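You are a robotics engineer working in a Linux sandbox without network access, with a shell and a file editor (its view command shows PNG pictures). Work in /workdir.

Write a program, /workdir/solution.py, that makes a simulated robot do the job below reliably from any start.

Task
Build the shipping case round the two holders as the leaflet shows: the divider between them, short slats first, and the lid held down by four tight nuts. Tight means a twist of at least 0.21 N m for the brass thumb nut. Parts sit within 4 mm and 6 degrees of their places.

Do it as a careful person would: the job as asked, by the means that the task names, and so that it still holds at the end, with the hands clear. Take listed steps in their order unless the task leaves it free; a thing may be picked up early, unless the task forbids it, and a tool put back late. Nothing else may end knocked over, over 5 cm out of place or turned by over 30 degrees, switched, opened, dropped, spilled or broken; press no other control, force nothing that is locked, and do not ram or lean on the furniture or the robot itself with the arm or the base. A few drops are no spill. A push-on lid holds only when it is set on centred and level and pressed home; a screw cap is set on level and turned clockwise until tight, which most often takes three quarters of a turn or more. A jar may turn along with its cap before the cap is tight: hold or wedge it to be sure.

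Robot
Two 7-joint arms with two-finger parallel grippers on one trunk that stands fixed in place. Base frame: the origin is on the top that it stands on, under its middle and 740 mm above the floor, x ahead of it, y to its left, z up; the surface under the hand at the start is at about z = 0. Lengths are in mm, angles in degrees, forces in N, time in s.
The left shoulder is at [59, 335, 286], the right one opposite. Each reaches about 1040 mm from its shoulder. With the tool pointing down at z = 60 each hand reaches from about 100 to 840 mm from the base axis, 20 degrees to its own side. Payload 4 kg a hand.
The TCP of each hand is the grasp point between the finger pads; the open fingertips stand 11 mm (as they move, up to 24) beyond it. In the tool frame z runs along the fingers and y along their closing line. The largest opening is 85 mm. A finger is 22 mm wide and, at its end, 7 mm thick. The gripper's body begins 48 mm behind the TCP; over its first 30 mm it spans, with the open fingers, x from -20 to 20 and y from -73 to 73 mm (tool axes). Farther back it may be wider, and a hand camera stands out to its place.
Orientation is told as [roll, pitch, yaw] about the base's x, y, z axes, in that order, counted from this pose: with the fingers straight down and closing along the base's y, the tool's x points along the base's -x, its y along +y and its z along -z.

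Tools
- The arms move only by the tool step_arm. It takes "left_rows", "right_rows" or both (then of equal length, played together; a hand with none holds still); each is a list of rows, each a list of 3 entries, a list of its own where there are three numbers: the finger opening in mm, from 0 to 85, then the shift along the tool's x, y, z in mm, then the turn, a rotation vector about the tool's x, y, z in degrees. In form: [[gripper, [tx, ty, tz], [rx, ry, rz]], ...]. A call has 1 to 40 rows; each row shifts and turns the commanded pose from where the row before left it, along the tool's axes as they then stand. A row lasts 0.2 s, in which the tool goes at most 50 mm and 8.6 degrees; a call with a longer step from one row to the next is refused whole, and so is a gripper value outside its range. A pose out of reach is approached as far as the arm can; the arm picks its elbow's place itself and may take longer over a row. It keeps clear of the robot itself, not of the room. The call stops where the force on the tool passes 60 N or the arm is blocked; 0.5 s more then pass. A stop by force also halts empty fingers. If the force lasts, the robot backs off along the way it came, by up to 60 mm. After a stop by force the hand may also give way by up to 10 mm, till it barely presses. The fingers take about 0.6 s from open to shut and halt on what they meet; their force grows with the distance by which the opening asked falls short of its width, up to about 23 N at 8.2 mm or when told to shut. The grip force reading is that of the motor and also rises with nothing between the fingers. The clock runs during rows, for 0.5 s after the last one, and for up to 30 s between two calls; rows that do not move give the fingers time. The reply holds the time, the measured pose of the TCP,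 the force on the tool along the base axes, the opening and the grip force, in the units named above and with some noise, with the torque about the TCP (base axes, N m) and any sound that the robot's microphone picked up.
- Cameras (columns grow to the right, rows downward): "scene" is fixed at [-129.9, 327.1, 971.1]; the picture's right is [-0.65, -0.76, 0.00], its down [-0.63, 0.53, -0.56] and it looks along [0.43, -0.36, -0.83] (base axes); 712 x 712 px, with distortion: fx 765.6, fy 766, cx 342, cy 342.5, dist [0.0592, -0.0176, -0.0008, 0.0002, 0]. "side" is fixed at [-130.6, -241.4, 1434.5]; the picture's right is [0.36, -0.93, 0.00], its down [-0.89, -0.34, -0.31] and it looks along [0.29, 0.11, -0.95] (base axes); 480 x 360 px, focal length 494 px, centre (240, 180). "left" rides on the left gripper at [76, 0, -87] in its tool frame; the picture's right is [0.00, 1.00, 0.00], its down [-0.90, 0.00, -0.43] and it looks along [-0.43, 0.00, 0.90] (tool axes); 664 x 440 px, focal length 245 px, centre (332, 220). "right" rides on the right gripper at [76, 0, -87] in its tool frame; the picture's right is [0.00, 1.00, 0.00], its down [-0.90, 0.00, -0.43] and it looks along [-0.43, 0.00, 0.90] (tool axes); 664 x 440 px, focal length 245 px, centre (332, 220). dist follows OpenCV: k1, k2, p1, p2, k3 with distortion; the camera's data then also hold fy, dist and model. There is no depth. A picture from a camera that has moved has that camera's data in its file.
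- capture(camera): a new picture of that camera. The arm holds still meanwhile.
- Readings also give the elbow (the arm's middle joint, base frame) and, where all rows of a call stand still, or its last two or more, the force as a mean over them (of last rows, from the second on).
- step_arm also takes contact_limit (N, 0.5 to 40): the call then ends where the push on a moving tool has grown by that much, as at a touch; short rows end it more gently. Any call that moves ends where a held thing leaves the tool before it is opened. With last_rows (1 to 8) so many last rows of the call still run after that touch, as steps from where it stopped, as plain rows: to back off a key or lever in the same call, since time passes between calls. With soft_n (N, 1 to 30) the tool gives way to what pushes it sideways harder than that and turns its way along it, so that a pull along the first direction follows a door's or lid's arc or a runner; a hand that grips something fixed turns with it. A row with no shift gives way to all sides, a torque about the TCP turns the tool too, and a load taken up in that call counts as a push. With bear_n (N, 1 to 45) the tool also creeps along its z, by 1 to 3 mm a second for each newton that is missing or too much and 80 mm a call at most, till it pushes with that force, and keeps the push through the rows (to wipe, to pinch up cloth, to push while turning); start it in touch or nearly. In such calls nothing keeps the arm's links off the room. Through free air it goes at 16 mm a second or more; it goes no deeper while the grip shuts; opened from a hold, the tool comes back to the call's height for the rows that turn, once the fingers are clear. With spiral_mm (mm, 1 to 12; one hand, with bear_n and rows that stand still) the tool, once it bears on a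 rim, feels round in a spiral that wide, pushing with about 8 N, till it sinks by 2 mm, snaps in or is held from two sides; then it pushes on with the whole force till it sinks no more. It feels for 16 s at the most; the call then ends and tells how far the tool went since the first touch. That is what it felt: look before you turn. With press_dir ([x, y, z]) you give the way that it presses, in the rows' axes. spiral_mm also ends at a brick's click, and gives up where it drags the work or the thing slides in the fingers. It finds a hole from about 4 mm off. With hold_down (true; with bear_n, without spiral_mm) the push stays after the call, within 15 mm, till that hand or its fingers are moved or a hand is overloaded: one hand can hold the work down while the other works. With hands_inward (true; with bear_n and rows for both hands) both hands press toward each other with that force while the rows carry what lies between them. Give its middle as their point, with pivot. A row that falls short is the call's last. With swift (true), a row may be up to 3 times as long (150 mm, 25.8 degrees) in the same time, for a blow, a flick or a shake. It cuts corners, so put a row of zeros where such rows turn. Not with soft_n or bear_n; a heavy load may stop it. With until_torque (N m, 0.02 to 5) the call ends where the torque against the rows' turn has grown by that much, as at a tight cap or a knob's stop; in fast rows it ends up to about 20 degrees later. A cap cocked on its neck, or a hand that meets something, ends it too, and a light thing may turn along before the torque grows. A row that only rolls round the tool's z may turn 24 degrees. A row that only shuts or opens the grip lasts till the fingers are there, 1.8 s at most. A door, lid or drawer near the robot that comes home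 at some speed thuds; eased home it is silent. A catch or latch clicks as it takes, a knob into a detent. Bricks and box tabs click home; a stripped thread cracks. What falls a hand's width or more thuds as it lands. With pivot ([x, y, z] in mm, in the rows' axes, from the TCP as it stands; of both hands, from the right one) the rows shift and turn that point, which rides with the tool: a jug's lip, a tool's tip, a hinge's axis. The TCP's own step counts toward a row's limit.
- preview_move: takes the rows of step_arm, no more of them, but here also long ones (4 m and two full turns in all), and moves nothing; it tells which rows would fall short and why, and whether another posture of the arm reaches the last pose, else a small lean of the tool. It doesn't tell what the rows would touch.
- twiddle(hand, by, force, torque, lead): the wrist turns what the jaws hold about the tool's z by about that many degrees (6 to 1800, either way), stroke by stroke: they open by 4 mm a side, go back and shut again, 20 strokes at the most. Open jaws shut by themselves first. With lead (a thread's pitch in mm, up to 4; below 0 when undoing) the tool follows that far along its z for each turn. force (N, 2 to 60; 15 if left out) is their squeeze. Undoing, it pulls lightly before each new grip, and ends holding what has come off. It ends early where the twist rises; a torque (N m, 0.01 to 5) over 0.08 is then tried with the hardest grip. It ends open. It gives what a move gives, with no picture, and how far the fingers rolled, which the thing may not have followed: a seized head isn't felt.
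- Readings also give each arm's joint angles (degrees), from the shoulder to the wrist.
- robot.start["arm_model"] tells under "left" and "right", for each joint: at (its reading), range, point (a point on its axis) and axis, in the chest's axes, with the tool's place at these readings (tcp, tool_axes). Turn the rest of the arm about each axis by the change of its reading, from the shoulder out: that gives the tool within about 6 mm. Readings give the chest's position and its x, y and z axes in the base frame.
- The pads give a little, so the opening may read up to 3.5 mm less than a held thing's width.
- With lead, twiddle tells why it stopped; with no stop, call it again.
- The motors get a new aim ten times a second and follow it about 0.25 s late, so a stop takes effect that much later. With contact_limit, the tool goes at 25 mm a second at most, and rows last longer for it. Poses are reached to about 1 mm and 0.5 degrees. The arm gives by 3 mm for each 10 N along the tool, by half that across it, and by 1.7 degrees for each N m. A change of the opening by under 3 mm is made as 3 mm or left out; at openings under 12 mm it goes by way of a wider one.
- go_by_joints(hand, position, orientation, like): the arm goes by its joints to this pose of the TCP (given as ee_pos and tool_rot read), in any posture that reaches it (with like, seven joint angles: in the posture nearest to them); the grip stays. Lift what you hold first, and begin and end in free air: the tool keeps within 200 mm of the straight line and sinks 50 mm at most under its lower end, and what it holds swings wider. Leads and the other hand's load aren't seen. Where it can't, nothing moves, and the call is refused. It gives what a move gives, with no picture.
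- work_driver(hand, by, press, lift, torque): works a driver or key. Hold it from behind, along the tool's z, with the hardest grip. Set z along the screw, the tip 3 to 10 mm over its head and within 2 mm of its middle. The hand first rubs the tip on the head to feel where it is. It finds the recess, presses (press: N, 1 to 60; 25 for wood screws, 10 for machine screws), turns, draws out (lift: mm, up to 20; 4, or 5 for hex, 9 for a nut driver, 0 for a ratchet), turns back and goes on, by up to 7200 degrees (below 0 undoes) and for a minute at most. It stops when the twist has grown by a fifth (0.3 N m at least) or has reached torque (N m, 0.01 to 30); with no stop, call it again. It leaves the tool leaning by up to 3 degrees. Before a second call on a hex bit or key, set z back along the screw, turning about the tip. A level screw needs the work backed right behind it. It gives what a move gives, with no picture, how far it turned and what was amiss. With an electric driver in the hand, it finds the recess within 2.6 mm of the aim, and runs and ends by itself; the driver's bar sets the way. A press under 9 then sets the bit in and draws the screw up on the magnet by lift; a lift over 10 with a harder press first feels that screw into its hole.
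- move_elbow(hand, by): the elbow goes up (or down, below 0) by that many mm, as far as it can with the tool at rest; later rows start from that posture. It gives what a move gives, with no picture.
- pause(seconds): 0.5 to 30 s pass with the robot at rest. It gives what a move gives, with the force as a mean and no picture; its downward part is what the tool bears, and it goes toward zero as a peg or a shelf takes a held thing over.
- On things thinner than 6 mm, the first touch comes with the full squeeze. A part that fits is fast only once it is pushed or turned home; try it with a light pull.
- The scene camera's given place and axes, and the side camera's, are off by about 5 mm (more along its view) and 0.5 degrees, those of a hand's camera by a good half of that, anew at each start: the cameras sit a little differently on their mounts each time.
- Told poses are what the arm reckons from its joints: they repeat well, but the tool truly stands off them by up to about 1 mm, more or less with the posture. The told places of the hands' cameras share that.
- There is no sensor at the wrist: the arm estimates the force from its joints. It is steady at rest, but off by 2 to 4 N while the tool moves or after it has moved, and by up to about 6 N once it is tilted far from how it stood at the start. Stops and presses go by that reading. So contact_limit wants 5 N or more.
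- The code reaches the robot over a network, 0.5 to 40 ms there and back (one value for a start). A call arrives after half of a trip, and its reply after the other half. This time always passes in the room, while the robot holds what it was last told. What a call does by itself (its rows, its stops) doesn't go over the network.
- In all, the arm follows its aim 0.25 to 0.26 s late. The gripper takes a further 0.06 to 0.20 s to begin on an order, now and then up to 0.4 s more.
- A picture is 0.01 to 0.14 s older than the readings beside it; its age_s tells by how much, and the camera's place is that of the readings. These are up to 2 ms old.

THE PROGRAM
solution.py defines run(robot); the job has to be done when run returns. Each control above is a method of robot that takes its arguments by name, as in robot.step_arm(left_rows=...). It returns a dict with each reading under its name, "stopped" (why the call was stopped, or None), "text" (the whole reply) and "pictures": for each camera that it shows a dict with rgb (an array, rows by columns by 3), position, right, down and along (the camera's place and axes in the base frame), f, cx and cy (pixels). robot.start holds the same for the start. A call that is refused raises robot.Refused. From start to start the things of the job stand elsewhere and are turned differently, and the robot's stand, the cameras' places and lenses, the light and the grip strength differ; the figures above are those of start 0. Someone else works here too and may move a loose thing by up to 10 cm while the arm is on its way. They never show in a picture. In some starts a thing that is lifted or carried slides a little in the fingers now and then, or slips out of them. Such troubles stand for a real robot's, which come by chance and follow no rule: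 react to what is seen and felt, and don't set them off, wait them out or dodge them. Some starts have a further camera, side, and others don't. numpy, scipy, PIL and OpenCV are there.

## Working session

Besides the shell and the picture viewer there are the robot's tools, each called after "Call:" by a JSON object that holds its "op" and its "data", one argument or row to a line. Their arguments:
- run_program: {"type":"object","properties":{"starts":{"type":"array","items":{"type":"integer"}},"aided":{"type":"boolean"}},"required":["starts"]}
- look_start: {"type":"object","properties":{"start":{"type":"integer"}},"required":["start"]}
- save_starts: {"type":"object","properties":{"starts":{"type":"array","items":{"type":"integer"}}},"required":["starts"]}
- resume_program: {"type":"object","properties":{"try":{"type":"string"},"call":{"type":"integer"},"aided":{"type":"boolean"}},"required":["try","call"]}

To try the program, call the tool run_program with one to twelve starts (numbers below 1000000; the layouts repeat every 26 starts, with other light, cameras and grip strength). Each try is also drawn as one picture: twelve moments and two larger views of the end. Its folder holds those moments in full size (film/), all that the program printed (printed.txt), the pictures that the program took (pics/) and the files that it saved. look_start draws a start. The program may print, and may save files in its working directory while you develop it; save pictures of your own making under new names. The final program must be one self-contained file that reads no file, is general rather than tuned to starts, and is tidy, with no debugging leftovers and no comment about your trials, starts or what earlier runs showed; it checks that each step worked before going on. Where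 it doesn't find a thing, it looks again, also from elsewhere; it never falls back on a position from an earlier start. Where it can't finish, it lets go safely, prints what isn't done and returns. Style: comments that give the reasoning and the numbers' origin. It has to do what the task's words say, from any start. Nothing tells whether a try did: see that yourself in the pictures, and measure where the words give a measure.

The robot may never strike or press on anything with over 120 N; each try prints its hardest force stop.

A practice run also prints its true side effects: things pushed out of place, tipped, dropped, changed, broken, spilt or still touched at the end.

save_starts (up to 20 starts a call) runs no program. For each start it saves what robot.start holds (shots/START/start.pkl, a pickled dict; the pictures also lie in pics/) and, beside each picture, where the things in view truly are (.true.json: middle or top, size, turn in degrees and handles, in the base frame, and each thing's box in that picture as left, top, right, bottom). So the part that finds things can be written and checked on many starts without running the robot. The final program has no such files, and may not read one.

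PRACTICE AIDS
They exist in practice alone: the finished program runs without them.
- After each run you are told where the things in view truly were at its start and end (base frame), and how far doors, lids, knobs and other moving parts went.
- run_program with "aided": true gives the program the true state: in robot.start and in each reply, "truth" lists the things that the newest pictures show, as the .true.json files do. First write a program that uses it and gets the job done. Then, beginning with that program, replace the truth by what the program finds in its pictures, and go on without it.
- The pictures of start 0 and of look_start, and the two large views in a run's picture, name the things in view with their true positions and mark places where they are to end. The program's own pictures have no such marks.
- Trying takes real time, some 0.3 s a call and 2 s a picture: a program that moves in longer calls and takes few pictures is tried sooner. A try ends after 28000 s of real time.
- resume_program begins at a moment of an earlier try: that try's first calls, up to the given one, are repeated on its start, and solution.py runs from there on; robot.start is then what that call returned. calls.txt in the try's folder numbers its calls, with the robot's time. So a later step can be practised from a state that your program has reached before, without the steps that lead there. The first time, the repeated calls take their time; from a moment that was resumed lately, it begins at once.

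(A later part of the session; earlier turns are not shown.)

```bash
cd /workdir && cat dev/p1_geometry.py dev/p3_arm.py
```

```text
"""Builds the shipping case: divider, two holders, twelve slats, lid and four thumb nuts.

All seeing is done with the hand cameras. Their mounts are calibrated first; after that every
part is found by laying its known edges over the pictures, on the table before it is gripped
and again in the fingers before it is set down. Lengths are in mm, angles in degrees; a pose
is a 4 x 4 matrix.
"""
import collections
import contextlib
import copy
import functools
import itertools

import cv2
import numpy as np
from scipy import ndimage
from scipy.spatial.transform import Rotation

# Sizes of the parts, triangulated from close pictures. The case's frame lies on the table
# under the middle of its floor, with x along the short side and y along the long one.
ROD_X, ROD_Y, ROD_TOP, ROD_RADIUS = 62.0, 103.0, 199.0, 4.0
PLATE_X, PLATE_Y = 77.0, 118.0          # half sizes of the floor and of the lid
FLOOR_TOP, RAIL_TOP, BLOCK_TOP = 12.0, 34.0, 36.0
SLAT_WIDTH, SLAT_HEIGHT, HOLE_RADIUS = 18.0, 27.0, 5.1
LID_THICKNESS, HANDLE_TOP = 8.0, 34.0
LID_SEAT = FLOOR_TOP + 6 * SLAT_HEIGHT
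NUT_RADIUS, NUT_HEIGHT, THREAD_PITCH = 13.0, 15.0, 1.25
NUT_SEAT = LID_SEAT + LID_THICKNESS
THREAD_TOP = 190.0                      # a nut slides over the rod's plain tip down to here
HOLDER_Y = 47.0                         # middles of the blocks that the holders go over
HOLDER_HEIGHT, HOLDER_TAPER = 158.0, 3.8
DIVIDER_HEIGHT, STAND_BOTTOM = 140.0, 6.0
RODS = [np.array([sx * ROD_X, sy * ROD_Y]) for sy in (-1, 1) for sx in (1, -1)]

X, Y, Z = np.eye(3)
GRAZING = 0.06                          # the sine of the flattest angle at which a face still shows


# ---------------------------------------------------------------- poses and solids

def pose(x=0.0, y=0.0, z=0.0, roll=0.0, pitch=0.0, yaw=0.0):
    out = np.eye(4)
    out[:3, :3] = Rotation.from_euler("xyz", [roll, pitch, yaw], degrees=True).as_matrix()
    out[:3, 3] = x, y, z
    return out


def twist(step):
    """The pose of a shift and a rotation vector."""
    out = pose(*step[:3])
    out[:3, :3] = Rotation.from_rotvec(step[3:], degrees=True).as_matrix()
    return out


def untwist(frame):
    return np.r_[frame[:3, 3], Rotation.from_matrix(frame[:3, :3]).as_rotvec(degrees=True)]


def angles(frame):
    """Roll, pitch and yaw of a pose."""
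    return Rotation.from_matrix(frame[:3, :3]).as_euler("xyz", degrees=True)


def shifted(frame, shift):
    """The pose moved along the base's axes."""
    return pose(*shift) @ frame


def inverse(frame):
    return np.linalg.inv(frame)


def carry(frame, points):
    return np.asarray(points, float) @ frame[:3, :3].T + frame[:3, 3]


def unit(vectors):
    vectors = np.asarray(vectors, float)
    return vectors / (np.linalg.norm(vectors, axis=-1, keepdims=True) + 1e-12)


def apart(a, b):
    """Level distance between two poses."""
    return float(np.linalg.norm(a[:2, 3] - b[:2, 3]))


def differ(a, b):
    """Whether two poses are more than 4 mm or 4 degrees apart."""
    return np.abs(untwist(inverse(a) @ b)).max() > 4


def box(xs, ys, zs, frame=np.eye(4)):
    """A solid: six planes (n, d), with n.p + d < 0 inside."""
    planes = [np.r_[sign * axis, -sign * bound]
              for axis, span in zip((X, Y, Z), (xs, ys, zs))
              for sign, bound in ((-1, min(span)), (1, max(span)))]
    return np.array(planes) @ inverse(frame)


def moved(solids, frame):
    return np.reshape(solids, (-1, 6, 4)) @ inverse(frame)


def clearance(points, solids):
    """How far the points stay outside the solids (never more than the true distance)."""
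    if len(solids) == 0:
        return np.inf
    depth = solids[:, :, :3] @ np.reshape(points, (-1, 3)).T + solids[:, :, 3:]
    return float(depth.max(axis=1).min())


def hidden(points, eye, solids, margin=1.0):
    """For each point: does the sight line from the eye pass through a solid before it?"""
    if len(solids) == 0:
        return np.zeros(len(points), bool)
    at_eye = (solids[:, :, :3] @ eye + solids[:, :, 3] - margin)[:, :, None]
    slope = solids[:, :, :3] @ (points - eye).T
    cut = -at_eye / np.where(np.abs(slope) < 1e-9, 1e-9, slope)
    enter = np.where(slope < 0, cut, 0.0).max(axis=1)
    leave = np.where(slope >= 0, cut, np.inf).min(axis=1)
    before = 1.0 - 4.0 / np.linalg.norm(points - eye, axis=1)
    return (enter < np.minimum(leave, before)).any(axis=0)


# ---------------------------------------------------------------- the gripper's shape

def finger_joint(opening):
    """(y, z) in the tool frame of the pin that carries a finger. It swings on a 57.5 mm link,
    which gives the stated 11 to 24 mm by which the tips stand beyond the TCP."""
    y = 7.5 + opening / 2
    return y, -77.5 + np.sqrt(57.5 ** 2 - (y - 13.2) ** 2)


def tip_reach(opening):
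    return finger_joint(opening)[1] + 44.5


def gripper_pieces(opening):
    """The gripper as boxes (x span, y span, z span, frame) in the tool frame."""
    y, z = finger_joint(opening)
    crank = np.radians(33.3) - np.arcsin((y - 13.2) / 57.5)
    elbow = (30.6 + 31.7 * np.cos(crank), -83.5 + 31.7 * np.sin(crank))
    links = [((13.2, -77.5), (y, z), 19.5, 6.0), (elbow, (y + 18, z - 6.5), 13.5, 6.0),
             ((y + 18, z - 6.5), (y, z), 11.0, 6.0), ((y + 3, z), (y - 2, z + 26), 11.0, 5.0)]
    pieces = []
    for side in (pose(), pose(yaw=180)):
        pieces.append(((-11, 11), (opening / 2, opening / 2 + 7), (z + 5, z + 44.5), side))
        for (y0, z0), (y1, z1), half_x, half in links:
            along = pose(0, y0, z0, roll=np.degrees(np.arctan2(y0 - y1, z1 - z0)))
            length = np.hypot(y1 - y0, z1 - z0)
            pieces.append(((-half_x, half_x), (-half, half), (-half, length + 2), side @ along))
    pieces.append(((-38, 38), (-38, 38), (-150, -64), pose()))      # the palm
    return pieces


CAMERA_AND_WRIST = [((58, 96), (-22, 22), (-115, -78), pose()), ((-48, 85), (-48, 48), (-350, -135), pose())]


@functools.cache
def hand_solids(opening):
    return np.array([box(*piece) for piece in gripper_pieces(opening) + CAMERA_AND_WRIST])


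@functools.cache
def hand_points(opening):
    """Points all over the hand, for testing how near it comes to things."""
    clouds = []
    for *spans, frame in gripper_pieces(opening) + CAMERA_AND_WRIST:
        ticks = [np.linspace(a, b, int(np.clip(abs(b - a) // 9 + 2, 3, 6))) for a, b in spans]
        clouds.append(carry(frame, list(itertools.product(*ticks))))
    return np.vstack(clouds)


# ---------------------------------------------------------------- the parts' shapes

def edge(a, b, faces, count=None, drop=(0, 0, 0), radius=0.0):
    """Sample points of a straight edge, as rows of: point, direction, the normals of the two
    faces that meet there, the way across the second face, and a radius for the flank of a rod.
    The edge shows where either normal reaches GRAZING toward the eye; so a shortened normal
    asks for a squarer view of its face."""
    a, b = np.array(a, float), np.array(b, float)
    length = np.linalg.norm(b - a)
    count = count or int(np.clip(length // 6, 2, 30))
    inset = min(0.3, 3.0 / length)
    return [np.r_[a + (b - a) * t, unit(b - a), faces[0], faces[1], drop, radius]
            for t in np.linspace(inset, 1 - inset, count)]


def ring(x, y, z, radius, count=16, normal=Z, rim=False):
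    """The edge of a hole in a level face; or a disc's rim, which also shows from the disc's side."""
    turns = np.linspace(0, 2 * np.pi, count, endpoint=False)
    return [np.r_[x + radius * c, y + radius * s, z, -s, c, 0, normal, (c, s, 0) if rim else normal, 0, 0, 0, 0]
            for c, s in zip(np.cos(turns), np.sin(turns))]


def placed(rows, frame):
    return [np.r_[carry(frame, row[:3]), np.ravel(row[3:15].reshape(4, 3) @ frame[:3, :3].T), row[15]] for row in rows]


def top_face(xs, ys, z, height, ends=None):
    """The four upper edges of a block."""
    down = (0, 0, -height)
    rows = []
    for x, out in zip(sorted(xs), (-X, X)):
        rows += edge((x, ys[0], z), (x, ys[1], z), (Z, out), ends, down)
    for y, out in zip(sorted(ys), (-Y, Y)):
        rows += edge((xs[0], y, z), (xs[1], y, z), (Z, out), None, down)
    return rows


class Shape:
    """A kind of part. Its origin is the middle of its underside and the fingers close along its y.

    groups: sets of edges, each of which has to show; least: the share of them that the pictures have
    to bear out; solids: the room it fills; inner: points on its material; feet: the points that have
    to find their seat; width: the least that the fingers span; rest: the origin's height on the table;
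    period: the turn after which it looks the same.

    For a part that has fallen, spines: one of each kind of its long edges; holds: frames at which
    the fingers can close along y, each with the width there; flip: how it can be turned over
    and still be the same."""

    def __init__(self, name, groups, least=0.0, solids=(), inner=(), feet=(), width=0.0, rest=0.0, period=180,
                 spines=(), holds=(), flip=np.eye(4)):
        self.name, self.least, self.width, self.rest, self.period = name, least, width, rest, period
        self.edges = np.array([np.r_[row, k] for k, rows in enumerate(groups) for row in rows])
        self.solids, self.inner, self.feet = np.array(solids), np.array(inner, float), np.array(feet, float)
        self.spines, self.holds, self.flip = np.array(spines, float), holds, flip


def slat_shape(name, span):
    """The holes lie at x = +-span, 15 mm from the ends. A face's outline counts where the face is
    seen at 14 degrees or more, its holes from 42 degrees on."""
    x, y, z = span + 15, SLAT_WIDTH / 2, SLAT_HEIGHT / 2
    flanks, ends, holes = [], {-1: [], 1: []}, {-1: [], 1: []}
    for roll, side in itertools.product((0, 90, 180, 270), (-1, 1)):
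        face, (half, out) = pose(z=z, roll=roll), (z, y) if roll % 180 else (y, z)
        flanks += placed(edge((-x, side * half, out), (x, side * half, out), (Z / 4, side * Y / 20),
                              None, -2 * out * Z), face)
        ends[side] += placed(edge((side * x, -half, out), (side * x, half, out), (Z / 4, side * X / 20),
                                  4, -2 * out * Z), face)
        if roll % 180 == 0:
            holes[side] += placed(ring(side * span, 0, out, HOLE_RADIUS, 12, Z / 11), face)
    holds = [(pose(along, 0, z, roll=roll), width) for along in np.linspace(-span, span, int(span // 10) + 1)
             for roll, width in ((0, SLAT_WIDTH), (90, SLAT_HEIGHT))]
    return Shape(name, [flanks, *ends.values(), *holes.values()], 0.7, [box((-x, x), (-y, y), (0, 2 * z))],
                 [(along, 0, z) for along in np.linspace(12 - span, span - 12, 9)], [(span, 0, 0), (-span, 0, 0)],
                 SLAT_WIDTH, spines=[((-x, y, 0), (x, y, 0))], holds=holds, flip=pose(z=2 * z, roll=180))


def lid_shape():
    """The long side and the handle run along x."""
    xs, ys, top = (-PLATE_Y, PLATE_Y), (-PLATE_X, PLATE_X), LID_THICKNESS
    groups = [top_face(xs, ys, top, top), [row for y, x in RODS for row in ring(x, y, top, HOLE_RADIUS, 20)]]
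    solids = [box(xs, ys, (0, top)), box((-50, 50), (-9, 9), (top, HANDLE_TOP))]
    return Shape("lid", groups, 0.65, solids, [(x, y, top) for x in (-85, 85) for y in (-66, 0, 66)],
                 [(x, y, 0) for y, x in RODS], 18.0, spines=[[(x, y, top) for x in xs] for y in ys],
                 holds=[(pose(x, 0, HANDLE_TOP - 12), 18.0) for x in (-38, 38)])


def case_shape():
    floor, rods = top_face((-PLATE_X, PLATE_X), (-PLATE_Y, PLATE_Y), FLOOR_TOP, FLOOR_TOP), []
    solids = [box((-PLATE_X, PLATE_X), (-PLATE_Y, PLATE_Y), (0, FLOOR_TOP))]
    for y in (-12.0, -5.8, 5.8, 12.0):      # the rails beside the divider's slot
        floor += edge((-40, y, RAIL_TOP), (40, y, RAIL_TOP), (Z, Z), 8)
    for x, y in RODS:
        for side in (-1, 1):            # the tips are sampled densely: under the lid nothing else shows
            rods += edge((x, y, 30), (x, y, NUT_SEAT), (Z, Z), 28, radius=side * ROD_RADIUS)
            rods += edge((x, y, NUT_SEAT + 3), (x, y, ROD_TOP), (Z, Z), 6, radius=side * ROD_RADIUS)
        rods += ring(x, y, ROD_TOP, ROD_RADIUS - 1, 12)
        solids.append(box((x - 4, x + 4), (y - 4, y + 4), (0, ROD_TOP)))
    return Shape("case", [floor, rods], 0.4, solids, [(x, y, FLOOR_TOP) for x in (-55, 55) for y in (-70, 0, 70)])


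def holder_shape():
    """An open tube of four 7 mm boards with notched ends; it widens upward. The wide boards face y."""
    def on_wide(x, z, depth=0.0):
        return x, 29.9 + 0.065 * z - depth, z

    def on_narrow(y, z, depth=0.0):
        return 33.4 + 0.0886 * z - depth, y, z

    wide_top = [(-47.7, 157.7), (-41.5, 157.7), (-26.9, 144.6), (26.9, 144.6), (41.5, 157.7), (47.7, 157.7)]
    narrow_top = [(-28.4, 156.5), (-17.3, 146.5), (17.3, 146.5), (28.4, 156.5)]
    wide_foot = [(-29, 0), (-16.3, 13.2), (16.3, 13.2), (29, 0)]
    narrow_foot = [(-19, 4), (-9.5, 14), (9.5, 14), (19, 4)]
    groups, solids, inner = [], [], []
    for turn in (pose(), pose(yaw=180)):
        wide, narrow, end = carry(turn, unit([(0, 1, -0.065), (1, 0, -0.089), (-1, 0, -0.081)]))
        lines = [([on_board(*point, depth) for point in top], (Z, Z if depth else out)) for depth in (0, 6.8)
                 for on_board, top, out in ((on_wide, wide_top, wide), (on_narrow, narrow_top, narrow))]
        lines += [([on_wide(-35, 0), on_wide(*wide_top[0])], (wide, end)),
                  ([on_wide(35, 0), on_wide(*wide_top[-1])], (wide, narrow)),
                  ([on_wide(*point) for point in wide_foot], (wide, wide)),
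                  ([on_narrow(*point) for point in narrow_foot], (narrow, narrow))]
        groups.append([row for line, faces in lines for a, b in itertools.pairwise(carry(turn, line))
                       for row in edge(a, b, faces, int(min(np.linalg.norm(b - a) // 5 + 1, 12)))])
        for side in (-1, 1):
            inner += list(carry(turn, [on_wide(20 * side, 144.6, 3.4), on_narrow(10 * side, 146.5, 3.4)]))
        for low, high, half in ((0, 75, 38), (75, 145, 44)):
            solids.append(box((-half, half), (-7, 0), (low, high), turn @ pose(y=29.9, roll=-HOLDER_TAPER)))
            solids.append(box((-7, 0), (6 - half, half - 6), (low, high), turn @ pose(x=33.4, pitch=5)))
        solids += [box((34 * x, 48 * x), (25, 40), (144, HOLDER_HEIGHT), turn) for x in (-1, 1)]
    # It can be taken round the outside where it is narrow enough, clear of the hand holes at half height.
    holds = [(pose(z=z), 2 * on_wide(0, z)[1]) for z in (25, 40, 55, 120)]
    holds += [(pose(z=z, yaw=90), 2 * on_narrow(0, z)[0]) for z in (25, 40, 55)]
    feet = [(x, y, 0) for x in (-27, 27) for y in (-22, 22)]
    corners = [(on_wide(-35, 0), on_wide(*wide_top[0])), (on_wide(35, 0), on_wide(*wide_top[-1]))]
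    return Shape("holder", groups, 0.55, solids, inner, feet, 7.5, spines=corners, holds=holds)


def divider_shape():
    top = DIVIDER_HEIGHT
    edges = top_face((-50, 50), (-3, 3), top, top, ends=2)
< truncated lines 315-328 >
... (0, NUT_HEIGHT), lie)]
        inner = carry(lie, [row[:3] for row in ring(0, 0, face, 8.5, 6)])
        return Shape("nut", [placed(rows, lie) for rows in groups], least, solids, inner, [(0, 0, 0)], width,
                     period=period, holds=holds)

    top_hole, bottom_hole = ring(0, 0, NUT_HEIGHT, 4.1, 16), ring(0, 0, 0, 5.1, 16, -Z)
    rims = (ring(0, 0, NUT_HEIGHT, 13.3, 24, rim=True) + ring(0, 0, 5, 13.3, 24, -Z, True)
            + ring(0, 0, 0, 9, 12, -Z, True) + ring(0, 0, NUT_HEIGHT, 4.1, 12) + ring(0, 0, 0, 5.1, 12, -Z))
    for side in (-1, 1):
        rims += edge((0, 0, 5), (0, 0, NUT_HEIGHT), (Z, Z), 3, radius=side * 13.3)
    across_or_along = [(pose(z=NUT_RADIUS), 2 * NUT_RADIUS), (pose(-2.5, 0, NUT_RADIUS, yaw=90), NUT_HEIGHT)]
    return [lying(NUT_LIES[0], [ring(0, 0, NUT_HEIGHT, NUT_RADIUS, 32), top_hole], 0.6, NUT_HEIGHT, 0),
            lying(NUT_LIES[1], [rims], 0.4, 10, 360, NUT_HEIGHT, across_or_along),
            lying(NUT_LIES[2], [ring(0, 0, 5, 13.3, 32, -Z) + bottom_hole], 0.6, 5, 0)]


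def leaflet_shape():
    """An A3 sheet on a board that faces -x: its sides and its foot, and the printed frame 10 mm inside."""
    lines = [[(0, -y, 290), (0, -y, z), (0, y, z), (0, y, 290)] for y, z in ((210, 0), (200, 10))]
    edges = [row for line in lines for a, b in itertools.pairwise(line) for row in edge(a, b, (-X, -X))]
    return Shape("leaflet", [edges], solids=[box((-1, 5), (-214, 214), (-5, 310))])


# The ways a nut can rest, each a quarter turn from the last: upright, on its side and upside down
NUT_LIES = [pose(), pose(-10, 0, NUT_RADIUS, pitch=90), pose(z=NUT_HEIGHT, pitch=180)]
NUT_SHAPES = nut_shapes()
NUT, SHORT, LONG = NUT_SHAPES[0], slat_shape("short slat", ROD_X), slat_shape("long slat", ROD_Y)
LID, CASE, HOLDER, DIVIDER, LEAFLET = lid_shape(), case_shape(), holder_shape(), divider_shape(), leaflet_shape()


class Part:
    """A shape at a pose. support is the share of its edges that the pictures bore out; it is astray
    if it doesn't stand on the table as it was laid out."""

    def __init__(self, shape, frame, support=1.0, astray=False):
        self.shape, self.pose, self.support, self.astray = shape, frame, support, astray

    def solids(self):
        return moved(self.shape.solids, self.pose)

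    def resting(self):
        """Its pose set flat on the table, if that is how it stands, so that a fit's small errors
        don't add up from look to look."""
        x, y, _ = carry(self.pose, self.shape.edges[:, :3].mean(axis=0) * Z)
        return self.pose if self.astray else pose(x, y, self.shape.rest, yaw=angles(self.pose)[2])


def joined(*solids):
    return np.concatenate([np.zeros((0, 6, 4))] + [np.reshape(some, (-1, 6, 4)) for some in solids])


def solids_of(parts):
    return joined(*(part.solids() for part in parts))




# ---------------------------------------------------------------- moving

DOWN = pose(pitch=180)                  # the tool's axes at roll, pitch and yaw zero
UPPER_ARM, FOREARM, WRIST = 421.0, 314.0, 310.0     # from the arm model; the last one ends at the TCP
UPRIGHT = 280                           # with the wrist this far out from the shoulder the upper arm is upright
TRAVEL_Z = ROD_TOP + 18                 # nothing on the table is taller than the rods
TOUCH = 8                               # N; the force reading is off by up to 4 N in motion


def lean_and_yaw(tool):
    """The tool's turn from straight down as a lean about a level axis (x, y) and then a yaw.
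    Unlike roll and pitch, this stays well defined when the tool lies level."""
    x, y, z = (tool @ DOWN)[2, :3]
    lean = unit([y, -x, 0]) * np.degrees(np.arccos(np.clip(z, -1, 1)))
    level = tool @ DOWN @ twist(np.r_[0, 0, 0, -lean])
    return np.r_[lean[:2], np.degrees(np.arctan2(level[1, 0], level[0, 0]))]


class Trouble(Exception):
    """A step didn't go as planned. It may be tried again after a new look."""


class Arm:
    """One hand: where it is, what it holds, and how to move it and look with it."""

    def __init__(self, robot, name):
        self.robot, self.name, self.side = robot, name, 1 if name == "left" else -1
        start = robot.start
        self.shoulder = np.add(start["chest position"], start["arm_model"][name]["point"][1])
        self.grip, self.idle_twist = float(np.clip(start[name + "_grip_width"], 0, 85)), 0.0
        self.read(start)
        self.holder = inverse(self.tool) @ camera_pose(start["pictures"][name])
        self.mount, self.calibrated = np.zeros(6), False
        self.load = None                # the part in the fingers, with its pose in the tool frame
        self.slipped_at = None          # where a part fell from them that hasn't been found yet
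        self.keep_out = joined()        # the solids that stand higher than the rods

    def read(self, reply):
        self.tool = pose(*reply[self.name + "_ee_pos"], *reply[self.name + "_tool_rot"]) @ DOWN
        self.opening, self.joints = reply[self.name + "_grip_width"], reply[self.name + "_joint angles"]
        # The twist against a clockwise turn. Its zero wanders, so it is averaged while the fingers are open.
        reading = -float(np.dot(reply[self.name + "_moment"], self.tool[:3, 2]))
        if self.grip > 0:
            self.idle_twist += (reading - self.idle_twist) / 5
        self.twist = reading - self.idle_twist

    def look(self):
        """A picture is up to 0.14 s older than the camera's told place, so the arm is left to settle first."""
        self.read(self.robot.pause(seconds=0.5))
        picture = self.robot.capture(camera=self.name)["pictures"][self.name]
        return View(picture, self.holder, self.mount, self.opening, self.load.solids() if self.load else ())

    # ---- what the arm can reach

    def middle_yaw(self, tool):
        """The middle of the last joint's range lies 140 degrees round from the arm's own direction."""
        x, y, _ = carry(tool, -WRIST * Z) - self.shoulder
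        return np.degrees(np.arctan2(y, x)) + 140 * self.side

    def yaw(self, tool):
        """The tool's yaw, counted within that range, so that no move winds past the joint's stop."""
        middle = self.middle_yaw(tool)
        return middle + (lean_and_yaw(tool)[2] - middle + 180) % 360 - 180

    def polar(self, tool):
        """The wrist's distance and bearing from the shoulder, seen from above; the TCP's height;
        and the tool's lean and yaw."""
        x, y, _ = carry(tool, -WRIST * Z) - self.shoulder
        return np.r_[np.hypot(x, y), np.degrees(np.arctan2(y, x)), tool[2, 3], lean_and_yaw(tool)[:2], self.yaw(tool)]

    def from_polar(self, distance, bearing, z, roll, pitch, yaw):
        tool = pose(z=z, yaw=yaw) @ twist([0, 0, 0, roll, pitch, 0]) @ DOWN
        wrist = self.shoulder + carry(pose(yaw=bearing), distance * X)
        return shifted(tool, (wrist + WRIST * tool[:3, 2]) * (1, 1, 0))

    def strain(self, tool):
        """How near the pose is to the joints' limits; it is in reach below 1. The elbow's range
        keeps the wrist 243 to 734 mm from the shoulder, and the wrist bends by up to 117 degrees."""
        line = carry(tool, -WRIST * Z) - self.shoulder
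        length, out = np.linalg.norm(line), unit(line)
        cosine = np.clip((FOREARM ** 2 + length ** 2 - UPPER_ARM ** 2) / (2 * FOREARM * length), -1, 1)
        forearm = out * cosine - unit(Z - out[2] * out) * np.sqrt(1 - cosine ** 2)
        bend = np.degrees(np.arccos(forearm @ tool[:3, 2]))
        return max(abs(length - 488) / 236, bend / 112, abs(self.yaw(tool) - self.middle_yaw(tool)) / 176)

    def bulk(self):
        """Points on the hand and its load, in the tool frame."""
        points = hand_points(round(self.opening))
        if self.load is None:
            return points
        shape = self.load.shape
        return np.vstack([points, carry(self.load.pose, np.vstack([shape.feet, shape.edges[::3, :3]]))])

    def aloft(self, tool):
        """The pose raised until fingers and load clear everything on the table."""
        return shifted(tool, max(TRAVEL_Z - carry(tool, self.bulk())[:, 2].min(), 0) * Z)

    # ---- rows

    def between(self, start, end, shares):
        """Poses on the way from start to end, on an arc round the shoulder."""
        a, b = self.polar(start), self.polar(end)
        return [self.from_polar(*(a + share * (b - a))) for share in shares]

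    def rows(self, way, step):
        """Rows along the poses, of at most step mm and 8.2 degrees (the limits are 50 and 8.6), with
        a half step at each end for a gentle start and stop."""
        rows = []
        for start, end in itertools.pairwise(way):
            marks = self.between(start, end, np.arange(9) / 8)
            eighths = [untwist(inverse(a) @ b) for a, b in itertools.pairwise(marks)]
            count = int(np.ceil(8 * (np.linalg.norm(np.reshape(eighths, (8, 2, 3)), axis=2) / (step, 8.2)).max()))
            shares = [0, 1] if count < 2 else np.clip((np.arange(count + 2) - 0.5) / count, 0, 1)
            for a, b in itertools.pairwise(self.between(start, end, shares)):
                row = untwist(inverse(a) @ b)
                rows.append([self.grip, row[:3].tolist(), row[3:].tolist()])
        return rows

    def send(self, rows, **options):
        for first in range(0, len(rows), 40):
            reply = self.robot.step_arm(**{self.name + "_rows": rows[first:first + 40]}, **options)
            self.read(reply)
            if self.load and self.opening < self.load.shape.width - 4:
                name, self.load, self.slipped_at = self.load.shape.name, None, self.tool[:2, 3]
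                raise Trouble(f"the {name} slipped out of the fingers")
            if reply["stopped"]:
                return reply["stopped"]
        return None

    def play(self, rows, **options):
        """Plays the rows; gives the reason if the tool didn't get to their end. Rows are always
        counted from the measured pose, so the joints' lag doesn't add up from move to move."""
        aim = functools.reduce(np.matmul, (twist(np.r_[shift, turn]) for _, shift, turn in rows), self.tool)
        stopped = self.send(rows, **options)
        miss = untwist(inverse(aim) @ self.tool)
        if stopped or (np.linalg.norm(miss[:3]) < 10 and np.linalg.norm(miss[3:]) < 3):
            return stopped
        self.send(self.rows([aim, self.tool], 47))      # only a stop calls the commanded pose back by itself
        return "out of reach"

    # ---- moves

    def move(self, *targets):
        """Through free air; slowly with a nut, which would roll far if it were thrown."""
        stopped = self.play(self.rows([self.tool, *targets], 20 if self.load and self.load.shape in NUT_SHAPES else 47))
        if stopped:
            raise Trouble(f"the {self.name} hand didn't get where it was sent: {stopped}")

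    def feel(self, target, force=TOUCH):
        """Slowly toward the target; True if a touch ended the move."""
        return self.play(self.rows([self.tool, target], 5), contact_limit=force) is not None

        self.grip = float(opening)
        self.play([[self.grip, [0, 0, 0], [0, 0, 0]]])

    def roll(self, turn, lead=0.0, **options):
        """Turns the tool about its own z, following a thread of that lead; True if it was stopped."""
        count = int(abs(turn) // 23.9) + 1
        return self.play([[self.grip, [0, 0, lead * turn / 360 / count], [0, 0, turn / count]]] * count,
                         **options) is not None

    def route(self, start, end):
        """The way between two raised poses. A turn made with the upper arm upright winds the shoulder up,
        and swings the load against the arm's column. So wide turns are made farther out, if there is room.
        A leaning tool swings wide as it turns; where that has no room, it is set straight for the turn."""
        a, b = self.polar(start), self.polar(end)
        ways = [[start, end]] if np.abs(a - b)[[1, 5]].max() < 30 else []
        for kept, distance, lift in itertools.product((1, 0), UPRIGHT + np.array([150, 100, 50]), (0, 70, 140)):
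            turn = [self.from_polar(max(kept * p[0], distance), p[1], p[2] + lift, *kept * p[3:5], p[5]) for p in (a, b)]
            ways.append([start, *turn, end])
        bulk = self.bulk()

        def room(tools):
            points = np.vstack([carry(tool, bulk) for tool in tools])
            return (min(clearance(points, self.keep_out), points[:, 2].min() - TRAVEL_Z + 35, 30)
                    - 300 * max(max(map(self.strain, tools)) - 1, 0))

        enough, rooms = room([start, end]) - 3, []
        for way in ways:
            legs = itertools.pairwise(way)
            rooms.append(room([tool for leg in legs for tool in self.between(*leg, np.arange(16) / 16)]))
            if rooms[-1] > enough:
                break
        return ways[np.argmax(rooms)]

    def travel(self, target):
        """Up, across and down to the target."""
        if self.wound_up():
            self.unwind()
        way = [self.tool, *self.route(self.aloft(self.tool), self.aloft(target)), target]
        self.move(*(a for before, a in itertools.pairwise(way[:-1]) if differ(a, before) and differ(a, target)), target)

    def park(self):
        """To its own side, clear of where the other hand works."""
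        rest = pose(420, 500 * self.side, 300, yaw=40 * self.side) @ DOWN
        if apart(self.tool, rest) > 30:
            self.travel(rest)

    # ---- the posture

    def last_joint(self, tool):
        """About where the last joint stands at that pose in the usual posture."""
        return 20 - self.side * (self.yaw(tool) - self.middle_yaw(tool))

    def wound_up(self):
        """The arm picks its own elbow, and may come to stand with its shoulder turned half round, or
        with its wrist on the far side of the last joint's stop."""
        first, second, third, *_, last = self.joints
        return second < -15 or max(abs(first), abs(third)) > 145 or abs(last - self.last_joint(self.tool)) > 180

    def unwind(self):
        """Back to the usual posture. With the upper arm upright the first and third joints turn about
        the same line, so there they can be turned back without the hand swinging far."""
        _, bearing, *_, yaw = self.polar(self.tool)
        self.play(self.rows([self.tool, self.aloft(self.tool), self.from_polar(330, bearing, 430, 0, 0, yaw)], 47))
        target = self.from_polar(350, bearing, 430, 0, 0, bearing + 90 * self.side)
        try:
            self.read(self.robot.move_elbow(hand=self.name, by=100))
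            self.read(self.robot.go_by_joints(
                hand=self.name, position=target[:3, 3].tolist(), orientation=angles(target @ DOWN).tolist(),
                like=[float(-bearing * self.side), 5, 0, 80, 0, 95, float(self.last_joint(target))]))
        except self.robot.Refused as refusal:
            print(f"The {self.name} arm keeps its posture: {refusal}")
```

```bash
cd /workdir && sed -n 1,430p dev/p4_job.py
```

```text
# ---------------------------------------------------------------- planning

def pinch(bottom, top, width, tilt):
    """The tool on an upright bar: as deep as 3 mm over its bottom, so that the bar doesn't swing
    in the pads (which are 22 mm wide), and leaning by tilt with the pads centred on the bar."""
    tip = bottom + 3 + 11 * np.sin(np.radians(tilt))
    return pose(-(top - tip) / 2 * np.tan(np.radians(tilt)), 0, tip, pitch=tilt) @ DOWN @ pose(z=-tip_reach(width))


def grasps(shape, awkward):
    """Tool poses in the part's frame, each with a cost. A lean of about 20 degrees lifts the camera
    over the part, and lets the arm fold far enough to reach the table beside its own shoulder.
    The awkward ones are for a part that can't be had by the others."""
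    turns, offsets = [pose(), pose(yaw=180)], (-30, 30) if awkward else (0,)
    if shape is HOLDER:                 # by a wide board, which leans outward
        wall = pose(0, 35.6, 140, roll=-HOLDER_TAPER)
        return [(turn @ wall @ flip @ pose(pitch=tilt) @ DOWN, abs(tilt) / 30)
                for turn in turns for flip in turns for tilt in ((-15, 27) if awkward else (0, 15))]
    if shape is DIVIDER:
        return [(turn @ pose(z=DIVIDER_HEIGHT - 2, pitch=tilt) @ DOWN, 0)
                for turn in turns for tilt in ((-18, 18) if awkward else (0,))]
    if shape is NUT:
        return [(pose(yaw=yaw) @ pinch(-0.5, NUT_HEIGHT, shape.width, tilt), tilt / 15)
                for yaw in range(0, 360, 20) for tilt in ((15, 28) if awkward else (0,))]
    bottom, top = (LID_THICKNESS, HANDLE_TOP) if shape is LID else (0, SLAT_HEIGHT)
    return [(turn @ pose(x=offset) @ pinch(bottom, top, shape.width, tilt), abs(tilt - 20) / 25)
            for turn in turns for offset in offsets for tilt in (0, 10, 20, 27, 34)]


def odd_grasps(part):
    """Every way to close the fingers on a part, however it lies: the tool's pose in the part's
    frame, the width gripped, and a cost for leaning, for gripping off the middle and for a shallow grip."""
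    middle = part.shape.edges[:, :3].mean(axis=0)
    for hold, width in part.shape.holds:
        for pitch, yaw, depth in itertools.product(range(0, 360, 15), (0, 180), (-1, 2.5, 6, 10)):
            grasp = hold @ pose(pitch=pitch) @ pose(z=depth - tip_reach(width), yaw=yaw)
            lean = 1 + (part.pose @ grasp)[2, 2]
            yield grasp, width, 4 * lean + np.linalg.norm(hold[:3, 3] - middle) / 50 + (10 - depth) / 8


def tipping_grasps(shape):
    """The ways to grip a fallen nut so that it can be set down a quarter turn nearer to upright: the tool's pose,
    the width gripped, a cost, and the nut as it is to rest then, both posed in its present frame. The tool leans
    one way to take it and the other way to set it down; both times a corner of the pads is 2 mm over the table."""
    k = NUT_SHAPES.index(shape)
    for yaw in range(0, 1 if shape.period else 360, 20):
        tipped = Part(NUT_SHAPES[k - 1], pose(yaw=yaw) @ NUT_LIES[k] @ inverse(NUT_LIES[k - 1]))
        for lean, flip in ((60, 0), (50, 0), (40, 180), (30, 180)):
            after, before = 2 + 11 * np.cos(np.radians(lean)), 2 + 11 * np.sin(np.radians(lean))
            tip = pose(yaw=yaw) @ pose(after - carry(NUT_LIES[k - 1], 10 * Z)[2], 0, before, pitch=lean)
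            yield tip @ pose(z=tip_reach(NUT.width), yaw=flip) @ DOWN, NUT.width, (60 - lean) / 20, tipped


def prying_grasps():
    """The ways to grip the divider where it lies with an edge off the table: the tool's pose, the width gripped,
    a cost, and the grasp that comes of it. One finger goes under that edge and both close on it askew; as it is
    lifted it turns flat to the pads. Pads with a friction of 0.6 would squeeze it out from 62 degrees on."""
    rims = [pose(x, 0, DIVIDER_HEIGHT, pitch=180) for x in (-36, 0, 36)]
    rims += [pose(50 * side, 0, z, pitch=-90 * side) for side in (-1, 1) for z in (70, 90, 110, 128)]
    for end, rim, under, askew, depth, yaw in itertools.product((pose(), DIVIDER.flip), rims, (-1, 1),
                                                                (20, 32, 44, 55), (7, 12), (0, 180)):
        width = (DIVIDER.width + depth * np.sin(np.radians(askew))) / np.cos(np.radians(askew))
        corner = end @ rim @ pose(y=under * DIVIDER.width / 2, roll=-under * askew)
        yield (corner @ pose(0, -under * width / 2, depth - tip_reach(width), yaw=yaw), width,
               (askew / 45) ** 4 + (12 - depth) / 5, rim @ pose(z=depth - tip_reach(DIVIDER.width), yaw=yaw))


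def upward(tool):
    """The steepest way up in the plane of the pads: along it the fingers slide clear of a part."""
    return unit(Z - tool[2, 1] * tool[:3, 1])


# meeting: where the hand holds the part out and the grasp by which the other one takes it, if it changes hands;
# tipped: how it is set down again, if it is a fallen nut; settled: the grasp that it turns into, if it is pried up;
# shove: the shift by which it is only pushed, if it has no room for the fingers
Plan = collections.namedtuple("Plan", "cost arm part grasp width opening meeting tipped settled shove",
                              defaults=[None] * 4)


class Step:
    """One part to put in. seat is its pose in the case's frame; its underside meets what guides
    it at the height entry, and it is let go at the height release."""

    def __init__(self, shape, seat, entry, release=None):
        self.shape, self.seat, self.entry = shape, seat, entry
        self.release = seat[2, 3] if release is None else release


class Tightening:
    """A nut on its rod that is to be run down to its seat and tightened."""
    shape = None

    def __init__(self, seat):
        self.seat, self.down = seat, False


def leaflet_steps():
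    steps = [Step(DIVIDER, pose(z=FLOOR_TOP), RAIL_TOP)]
    steps += [Step(HOLDER, pose(0, side * HOLDER_Y, FLOOR_TOP), BLOCK_TOP) for side in (1, -1)]
    # No finger fits beside the holders, so a slat is let go just over their rims, once the rods
    # are right through it; they guide it the rest of the way.
    free = HOLDER_HEIGHT + FLOOR_TOP - 1
    for layer in range(3):
        z = FLOOR_TOP + 2 * layer * SLAT_HEIGHT
        steps += [Step(SHORT, pose(0, side * ROD_Y, z), ROD_TOP, free) for side in (1, -1)]
        steps += [Step(LONG, pose(side * ROD_X, 0, z + SLAT_HEIGHT, yaw=90), ROD_TOP, free) for side in (1, -1)]
    steps.append(Step(LID, pose(z=LID_SEAT, yaw=90), ROD_TOP))
    for x, y in RODS:
        steps += [Step(NUT, pose(x, y, THREAD_TOP), ROD_TOP), Tightening(pose(x, y, NUT_SEAT))]
    return steps


# x, y, z, pitch and yaw for the left hand, mirrored for the right one. The camera looks on its half
# of the table from all round, which is what shows how it is mounted.
SURVEY = [(400, 470, 270, 25, 10), (500, 400, 320, 15, 70), (420, 430, 290, 0, 150),
          (410, 250, 260, 10, 130), (330, 170, 270, 20, 60), (480, 130, 330, 20, 0)]
# How far a fit may move a part between the flat pads, if it is held fast and if it has slid
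STEADY, SLID = (1.0, 0.7, 0.7, 0.3, 0.3, 0.4), (4, 1.0, 3, 0.3, 4, 0.5)
NEARLY = (1, 1, 0.3, 0.1, 0.1, 0.5)     # how far a fit may move the case once it is nearly right
SEATED = (1.5, 1.5, 1, 0.5, 0.5, 1)     # the play that a part has in the case
ASTRAY = (3, 3, 3, 2, 2, 2)             # how far a fit may move a part that may lie any way
HOVER, STAND_OFF = 42, 130              # a hand pauses this far from a part, and from the other hand's
TIGHT, TWIST_NOISE = 0.21, 0.07         # N m: what the task asks of a nut, and the scatter of a reading
STROKE = 330                            # the last joint's range is 350 degrees
BOARDS = [HOLDER, DIVIDER, LID, SHORT, LONG]        # the tall ones are looked for first, since they hide the others


# ---------------------------------------------------------------- the job

class Job:
    def __init__(self, robot):
        self.arms = [Arm(robot, "right"), Arm(robot, "left")]
        self.mishaps = (Trouble, robot.Refused)
        self.steps = leaflet_steps()    # those still to do
        self.case = None
        self.built = []                 # parts in the case, posed in its frame
        self.tight = []                 # tightenings that no later one has put in doubt
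        self.loose = []                 # parts on the table
        self.fixed = joined()           # all else that takes up room
        self.stale = list(self.arms)    # the arms whose half of the table wants a new look
        self.busy = self.arms[0]
        self.taken_from = None          # where the part in the fingers lay, unless it has changed hands
        self.awaited = None             # the step whose part has been over its place, but not yet seen in it
        self.tried = []                 # the grasps that were tried for this step
        self.setbacks = 0               # of this step
        # The arms' columns, the camera mast and the wall behind the table
        for x, y, _ in [arm.shoulder for arm in self.arms] + [(0, 0, 0)]:
            self.keep_clear_of(box((x - 50, x + 50), (y - 50, y + 50), (0, 340)))
        self.keep_clear_of(box((670, 900), (-1000, 1000), (0, 1000)))

    # ---- what is where

    def keep_clear_of(self, solid):
        self.fixed = joined(self.fixed, solid)
        for arm in self.arms:
            arm.keep_out = self.fixed

    def in_case(self):
        return moved(solids_of(self.built), self.case.pose)

    def obstacles(self, but=None):
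        parts = [part for part in self.loose + [self.case] if part is not but]
        return joined(solids_of(parts), self.in_case(), self.fixed)

    def lying(self, shape):
        return [part for part in self.loose if part.shape.name == shape.name]

    def missing(self, shape):
        return sum(step.shape is shape for step in self.steps) - len(self.lying(shape))

    def lid_is_on(self):
        return any(part.shape is LID for part in self.built)

    def other(self, arm):
        return self.arms[arm is self.arms[0]]

    def make_way_for(self, arm):
        self.busy = arm
        self.other(arm).park()

    def survey(self, arm):
        """Looks over the arm's half of the table and notes afresh what lies there. After each
        setback it looks from other places."""
        self.make_way_for(arm)
        arm.grip, views = 85.0, []
        aside = carry(pose(yaw=137 * self.setbacks), min(12 * self.setbacks, 36) * X)
        tools = [pose(x, y * arm.side, z, 0, pitch, yaw * arm.side) @ DOWN for x, y, z, pitch, yaw in SURVEY]
        if arm.slipped_at is not None:  # and from all round the place where something fell
            spot = pose(np.clip(arm.slipped_at[0], 340, 440), np.clip(arm.slipped_at[1], -520, 520), 310)
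            middle = arm.middle_yaw(spot @ DOWN)
            tools += [spot @ pose(yaw=middle - turn * arm.side) @ pose(x=-90) @ DOWN for turn in range(150, -151, -60)]
        for tool in (shifted(tool, aside) for tool in tools):
            if arm.strain(tool) < 1:
                arm.travel(tool)
                views.append(arm.look())
        if not arm.calibrated:
            arm.mount, sightings = calibrate(views)
            if sightings < 25:
                raise Trouble(f"the {arm.name} camera saw too few holes to be calibrated")
            arm.calibrated = True
            for view in views:
                view.camera = view.told @ twist(arm.mount)
        self.find_case(views)
        self.find_parts(arm, views)
        if self.other(arm).calibrated:  # both halves have been seen
            self.find_strays(views)
        if self.awaited:
            self.find_in_case(self.awaited, views)
        if all(self.missing(shape) <= 0 for shape in ([NUT] if self.lid_is_on() else BOARDS)):
            arm.slipped_at = None

    def outline(self):
        """The parts in it hide more and more of the case, so it is looked for by all that shows from above."""
        rows = np.vstack([placed(part.shape.edges, part.pose) for part in [Part(CASE, pose())] + self.built])
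        return Shape("case", [rows[~hidden(rows[:, :3], 2000 * Z, solids_of(self.built))]])

    def find_case(self, views):
        whole, fits = self.outline(), []
        guesses = [part.pose for part in candidates(whole, views, (230, 580, -300, 300), 6)]
        for guess in guesses + ([self.case.resting()] if self.case else []):
            guess = guess @ pose(yaw=180 * (guess[0, 0] < 0))       # it looks the same both ways round
            fits.append(fit(whole, guess, views, solids=moved(solids_of(self.built), guess)))
        best = max(fits, key=lambda part: part.support, default=None)
        if best is None or best.support < CASE.least:
            raise Trouble("the case wasn't found")
        best.shape = CASE
        if self.case is None:           # the leaflet stands behind it, a little to a side, and leans back
            fits = [fit(LEAFLET, pose(*best.pose[:2, 3] + (94, aside), pitch=30), views, (6, 6, 0.1, 0.1, 0.5, 1),
                        best.solids(), FAR) for aside in range(-80, 81, 8)]
            self.keep_clear_of(max(fits, key=lambda part: part.support).solids())
        self.case = best

    def find_parts(self, arm, views):
        middle = self.case.pose[1, 3]
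        region = (110, 660, *sorted((middle - 110 * arm.side, 690 * arm.side)))
        self.loose = [part for part in self.loose if (part.pose[1, 3] - middle) * arm.side < 0]
        for shape in BOARDS + [NUT]:
            count = sum(step.shape is shape for step in self.steps)
            if count == 0:
                continue
            others = [part for part in self.loose if part not in self.lying(shape)]
            solids = joined(solids_of(others), self.in_case(), self.case.solids(), self.fixed)
            guesses = candidates(shape, views, region, 2 * count + 5)
            if self.lid_is_on():        # from now on a nut may have fallen
                guesses += nut_candidates(views, region, solids)
            for part in detect(guesses, views, count, solids):
                self.loose = [old for old in self.loose if old in others or apart(old.pose, part.pose) > 12] + [part]

    def find_strays(self, views):
        """A part that is missing has fallen over, or onto something. There its edges may show poorly,
        so less is asked of them once the work has got stuck."""
        shapes = [shape for shape in BOARDS if self.missing(shape) > 0]
        strays = stray_edges(views, self.loose, self.obstacles()) if shapes else []
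        leniency = 0.04 * np.clip(self.setbacks - 2, 0, 3)
        for shape in shapes:
            self.loose += detect_astray(shape, views, strays, self.missing(shape), self.obstacles(), leniency)
        x, y, _ = self.case.pose[:3, 3]
        for level, dx, dy in ((NUT_SEAT, 70, 108), (LID_SEAT + HANDLE_TOP, 14, 54)):      # the lid and its handle
            if self.lid_is_on() and self.missing(NUT) > 0:
                guesses = nut_candidates(views, (x - dx, x + dx, y - dy, y + dy), self.obstacles(), level)
                self.loose += detect(guesses, views, self.missing(NUT), self.obstacles())

    def find_in_case(self, step, views):
        """A part that was lost over its place counts as put in if it shows there more plainly than anywhere else."""
        seat, others = self.case.pose @ step.seat, sum(later.shape is step.shape for later in self.steps) - 1
        rivals = [part for part in self.lying(step.shape) if apart(part.pose, seat) > 8]
        rivals.sort(key=lambda part: -part.support)
        if self.in_place(step, views, [part.support for part in rivals[others:]]):
            self.loose = [part for part in self.loose if part not in self.lying(step.shape)] + rivals[:others]
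            self.finish(step)

    @staticmethod
    def locate_part(part, views, solids):
        """Brings the pose of a loose part up to date."""
        new = fit(part.shape, part.resting(), views, ASTRAY if part.astray else LYING, solids, FAR)
        if new.support < part.shape.least - (0.2 if part.astray else 0.1) or woodenness(new, views, solids) < 0.6:
            raise Trouble(f"the {part.shape.name} isn't where it was")
        part.pose = new.pose

    def locate_case(self, views):
        """Brings the case's pose up to date. The newest picture has to bear that out by itself, if
        it shows enough, or else the case was moved after the others were taken. Once the lid is on,
        only the rods' tips are left of its own edges: enough to take up the lid's play, but no more."""
        solids, shape = self.in_case(), self.outline() if self.lid_is_on() else CASE
        new = fit(shape, self.case.resting(), views, solids=solids, reaches=FAR)
        support = new.support
        if len(views) > 1 and len(usable_edges(views[-1], shape.edges, new.pose, solids)) > 40:
            support = fit(shape, new.pose, views[-1:], NEARLY, solids, (2.5, 1.5, 1.5)).support
        if min(support, new.support) < CASE.least:
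            raise Trouble("the case isn't where it was")
        if shape is not CASE:
            guesses = [new.pose @ pose(*(HOLE_RADIUS - ROD_RADIUS) * way) for way in (0 * X, X, -X, Y, -Y)]
            new = max((fit(CASE, guess, views, NEARLY, solids) for guess in guesses), key=lambda part: part.support)
        self.case = new

    @staticmethod
    def locate_load(arm):
        """Takes a picture and finds how the part now lies in the fingers. One picture tells little of
        its depth and swing between the pads, so it counts as unmoved unless another pose fits better,
        and the more so the farther off that is."""
        view = arm.look()
        shape, held, inside = arm.load.shape, arm.load.pose, [view.in_hand()]
        best = fit(shape, held, inside, STEADY)
        down = unit(-arm.tool[2, :3] * (1, 0, 1))       # the way its weight draws it between the pads
        guesses = [pose(*slide * down + 12 * Z, pitch=swing) @ pose(z=-12) @ held
                   for slide in (0, 6, 12) for swing in ((0, -8, 8, -16, 16) if best.support < 0.6 else (0,))]

        def merit(part):
            change = np.linalg.norm(untwist(inverse(held) @ part.pose).reshape(2, 3), axis=1)
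            return part.support - change @ (0.005, 0.025)

        other = max((fit(shape, guess, inside, SLID, reaches=(10, *FAR)) for guess in guesses), key=merit)
        if merit(other) > merit(best) + 0.08:
            best = other
        if best.support < 0.35:
            raise Trouble(f"the {shape.name} can't be made out in the fingers")
        arm.load, view.load = best, best.solids()
        return view

    # ---- taking a part from the table

    def tool_at(self, seat, held, height):
        """The tool's pose that has the held part over its seat, with its underside at that height."""
        return self.case.pose @ shifted(seat, (height - seat[2, 3]) * Z) @ inverse(held)

    def seats(self, arm, step, held):
        """The part fits either way round (a nut any way): for each way that the arm can manage in
        this grip, its cost, the tool's yaw and the seat."""
        options = []
        solids = joined(self.case.solids(), self.in_case(), self.fixed)
        for yaw in range(0, 360, step.shape.period or 20):
            seat = step.seat @ pose(yaw=yaw)
            low, high = (self.tool_at(seat, held, z) for z in (step.release, TRAVEL_Z + 10))
            strain = max(arm.strain(low), arm.strain(high))
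            if strain < 1 and clearance(carry(low, hand_points(round(step.shape.width) + 8)), solids) > 0.5:
                options.append((3 * strain ** 12, arm.yaw(high), seat))
        return options

    @staticmethod
    def easiest(seats, yaw):
        """Cost and pose of the best of the seats for a tool that comes from this yaw."""
        return min(((cost + abs(there - yaw) / 400, seat) for cost, there, seat in seats),
                   key=lambda option: option[0], default=(np.inf, None))

    def approaches(self, arm, part, grasp, width):
        """The finger openings that have room on the way to this grasp, each after its cost. The tool
        leans by 63 degrees at most, which keeps the wrist and the forearm above the table's things."""
        frame = part.resting()
        tool = frame @ grasp
        if tool[2, 2] > -0.45 or carry(tool, hand_points(round(width)))[:, 2].min() < 1.5:
            return
        strain = max(arm.strain(tool), arm.strain(shifted(tool, TRAVEL_Z * Z)))
        if strain > 1:
            return
        repeats = sum(3 * (not differ(tool, earlier)) + (apart(tool, earlier) < 20) / 2 for earlier in self.tried)
        way, solids = [shifted(tool, back * upward(tool)) for back in (0, HOVER / 2, HOVER)], self.obstacles(but=part)
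        own = np.vstack([carry(inverse(there) @ frame, part.shape.edges[:, :3]) for there in way])
        for opening in {min(round(width) + spare, 85) for spare in (20, 13, 8, 6)}:
            points = np.vstack([carry(there, hand_points(opening)) for there in way])
            room = min(clearance(points, solids), (opening - width) / 2)
            # The fingers' tapered backs may nudge a neighbour by 2 mm.
            if room > -2 and points[:, 2].min() > 1.5 and clearance(own, hand_solids(opening)) > 1:
                yield 3 * strain ** 12 + repeats + 7 / (room + 2.5), opening

    def in_reach(self, arm, parts):
        """The parts on the arm's side of the case, or on it."""
        return [part for part in parts if arm.calibrated and (part.pose[1, 3] - self.case.pose[1, 3]) * arm.side > -110]

    def direct_plans(self, step, parts, awkward):
        """The ways for one hand to take one of the parts and set it in."""
        width = step.shape.width
        for arm in self.arms:
            near = self.in_reach(arm, parts)
            for grasp, cost in grasps(step.shape, awkward) if near else []:
                seats = self.seats(arm, step, inverse(grasp))
                for part in near if seats else []:
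                    effort = cost + self.easiest(seats, arm.yaw(part.pose @ grasp))[0]
                    effort += 2 * (step.shape is NUT and step.seat[1, 3] * arm.side < 0)    # each hand its own rods
                    for more, opening in self.approaches(arm, part, grasp, width):
                        yield Plan(effort + more, arm, part, grasp, width, opening)

    def tipping_plans(self, nuts):
        """The ways to take one of the nuts that don't lie upright. If it can't be tipped where it is,
        it is first moved as it lies."""
        for arm in self.arms:
            for nut in self.in_reach(arm, nuts):
                moves = [(grasp, width, 6 + cost, Part(nut.shape, pose())) for grasp, width, cost in odd_grasps(nut)]
                for grasp, width, cost, tipped in [*tipping_grasps(nut.shape), *moves]:
                    for more, opening in self.approaches(arm, nut, grasp, width):
                        yield Plan(3 + cost + more, arm, nut, grasp, width, opening, tipped=tipped)

    def takes(self, arm, step):
        """The grasps in which the arm can set the step's part in, each with a cost."""
        return [(take, cost + awkward) for awkward in (False, True) for take, cost in grasps(step.shape, awkward)
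                if self.seats(arm, step, inverse(take))]

    def meetings(self, plan, takes):
        """The plan with each of the ways to pass its part on to the other hand, which may use one of the takes. The
        hands meet over the middle of the table, pointing down and toward each other, each wrist on its own side."""
        giver, taker, width = plan.arm, self.other(plan.arm), round(plan.part.shape.width)
        grasp = plan.grasp if plan.settled is None else plan.settled
        for take, cost in takes:
            room = min(clearance(carry(inverse(grasp) @ take @ pose(z=-back), hand_points(width + 20)),
                                 hand_solids(plan.opening)) for back in (0, HOVER / 2))
            wrists, ahead = carry(grasp, -WRIST * Z) - carry(take, -WRIST * Z), grasp[:3, 2] + take[:3, 2]
            if room < 10 or np.linalg.norm(wrists) < 220 or np.linalg.norm(ahead) < 0.05:
                continue
            turn = Rotation.align_vectors([giver.side * Y, -Z], [wrists, ahead], [np.inf, 1])[0]
            facing = twist(np.r_[0, 0, 0, turn.as_rotvec(degrees=True)]) @ pose(*-take[:3, 3])
            for x, z, yaw in itertools.product((340, 420), (340, 420), (-30, 0, 30)):
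                frame = pose(x, 0, z, yaw=yaw) @ facing
                strain = max(arm.strain(frame @ tool @ pose(z=-back)) for back in (0, STAND_OFF)
                             for arm, tool in ((giver, grasp), (taker, take)))
                if strain < 0.95:
                    yield plan._replace(cost=plan.cost + cost + 3 * strain ** 6 + 20 / room + abs(yaw) / 100,
                                        meeting=(frame @ grasp, take))

    def two_handed_plans(self, step, parts):
        """The best few ways for one hand to take a part as it can and pass it to the other."""
        for arm in self.arms:
            takes = self.takes(self.other(arm), step)
            picks = [Plan(cost + more, arm, part, grasp, width, opening)
                     for part in self.in_reach(arm, parts) for grasp, width, cost in odd_grasps(part)
                     for more, opening in sorted(self.approaches(arm, part, grasp, width))[:1]]
            ways = (list(self.meetings(plan, takes)) for plan in sorted(picks, key=lambda plan: plan.cost))
            yield from itertools.chain(*itertools.islice(filter(None, ways), 20))

    def prying_plans(self, step, parts):
        """The ways to pry up the divider. Unless that is by an end, the other hand has to take it over."""
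        for arm in self.arms:
```

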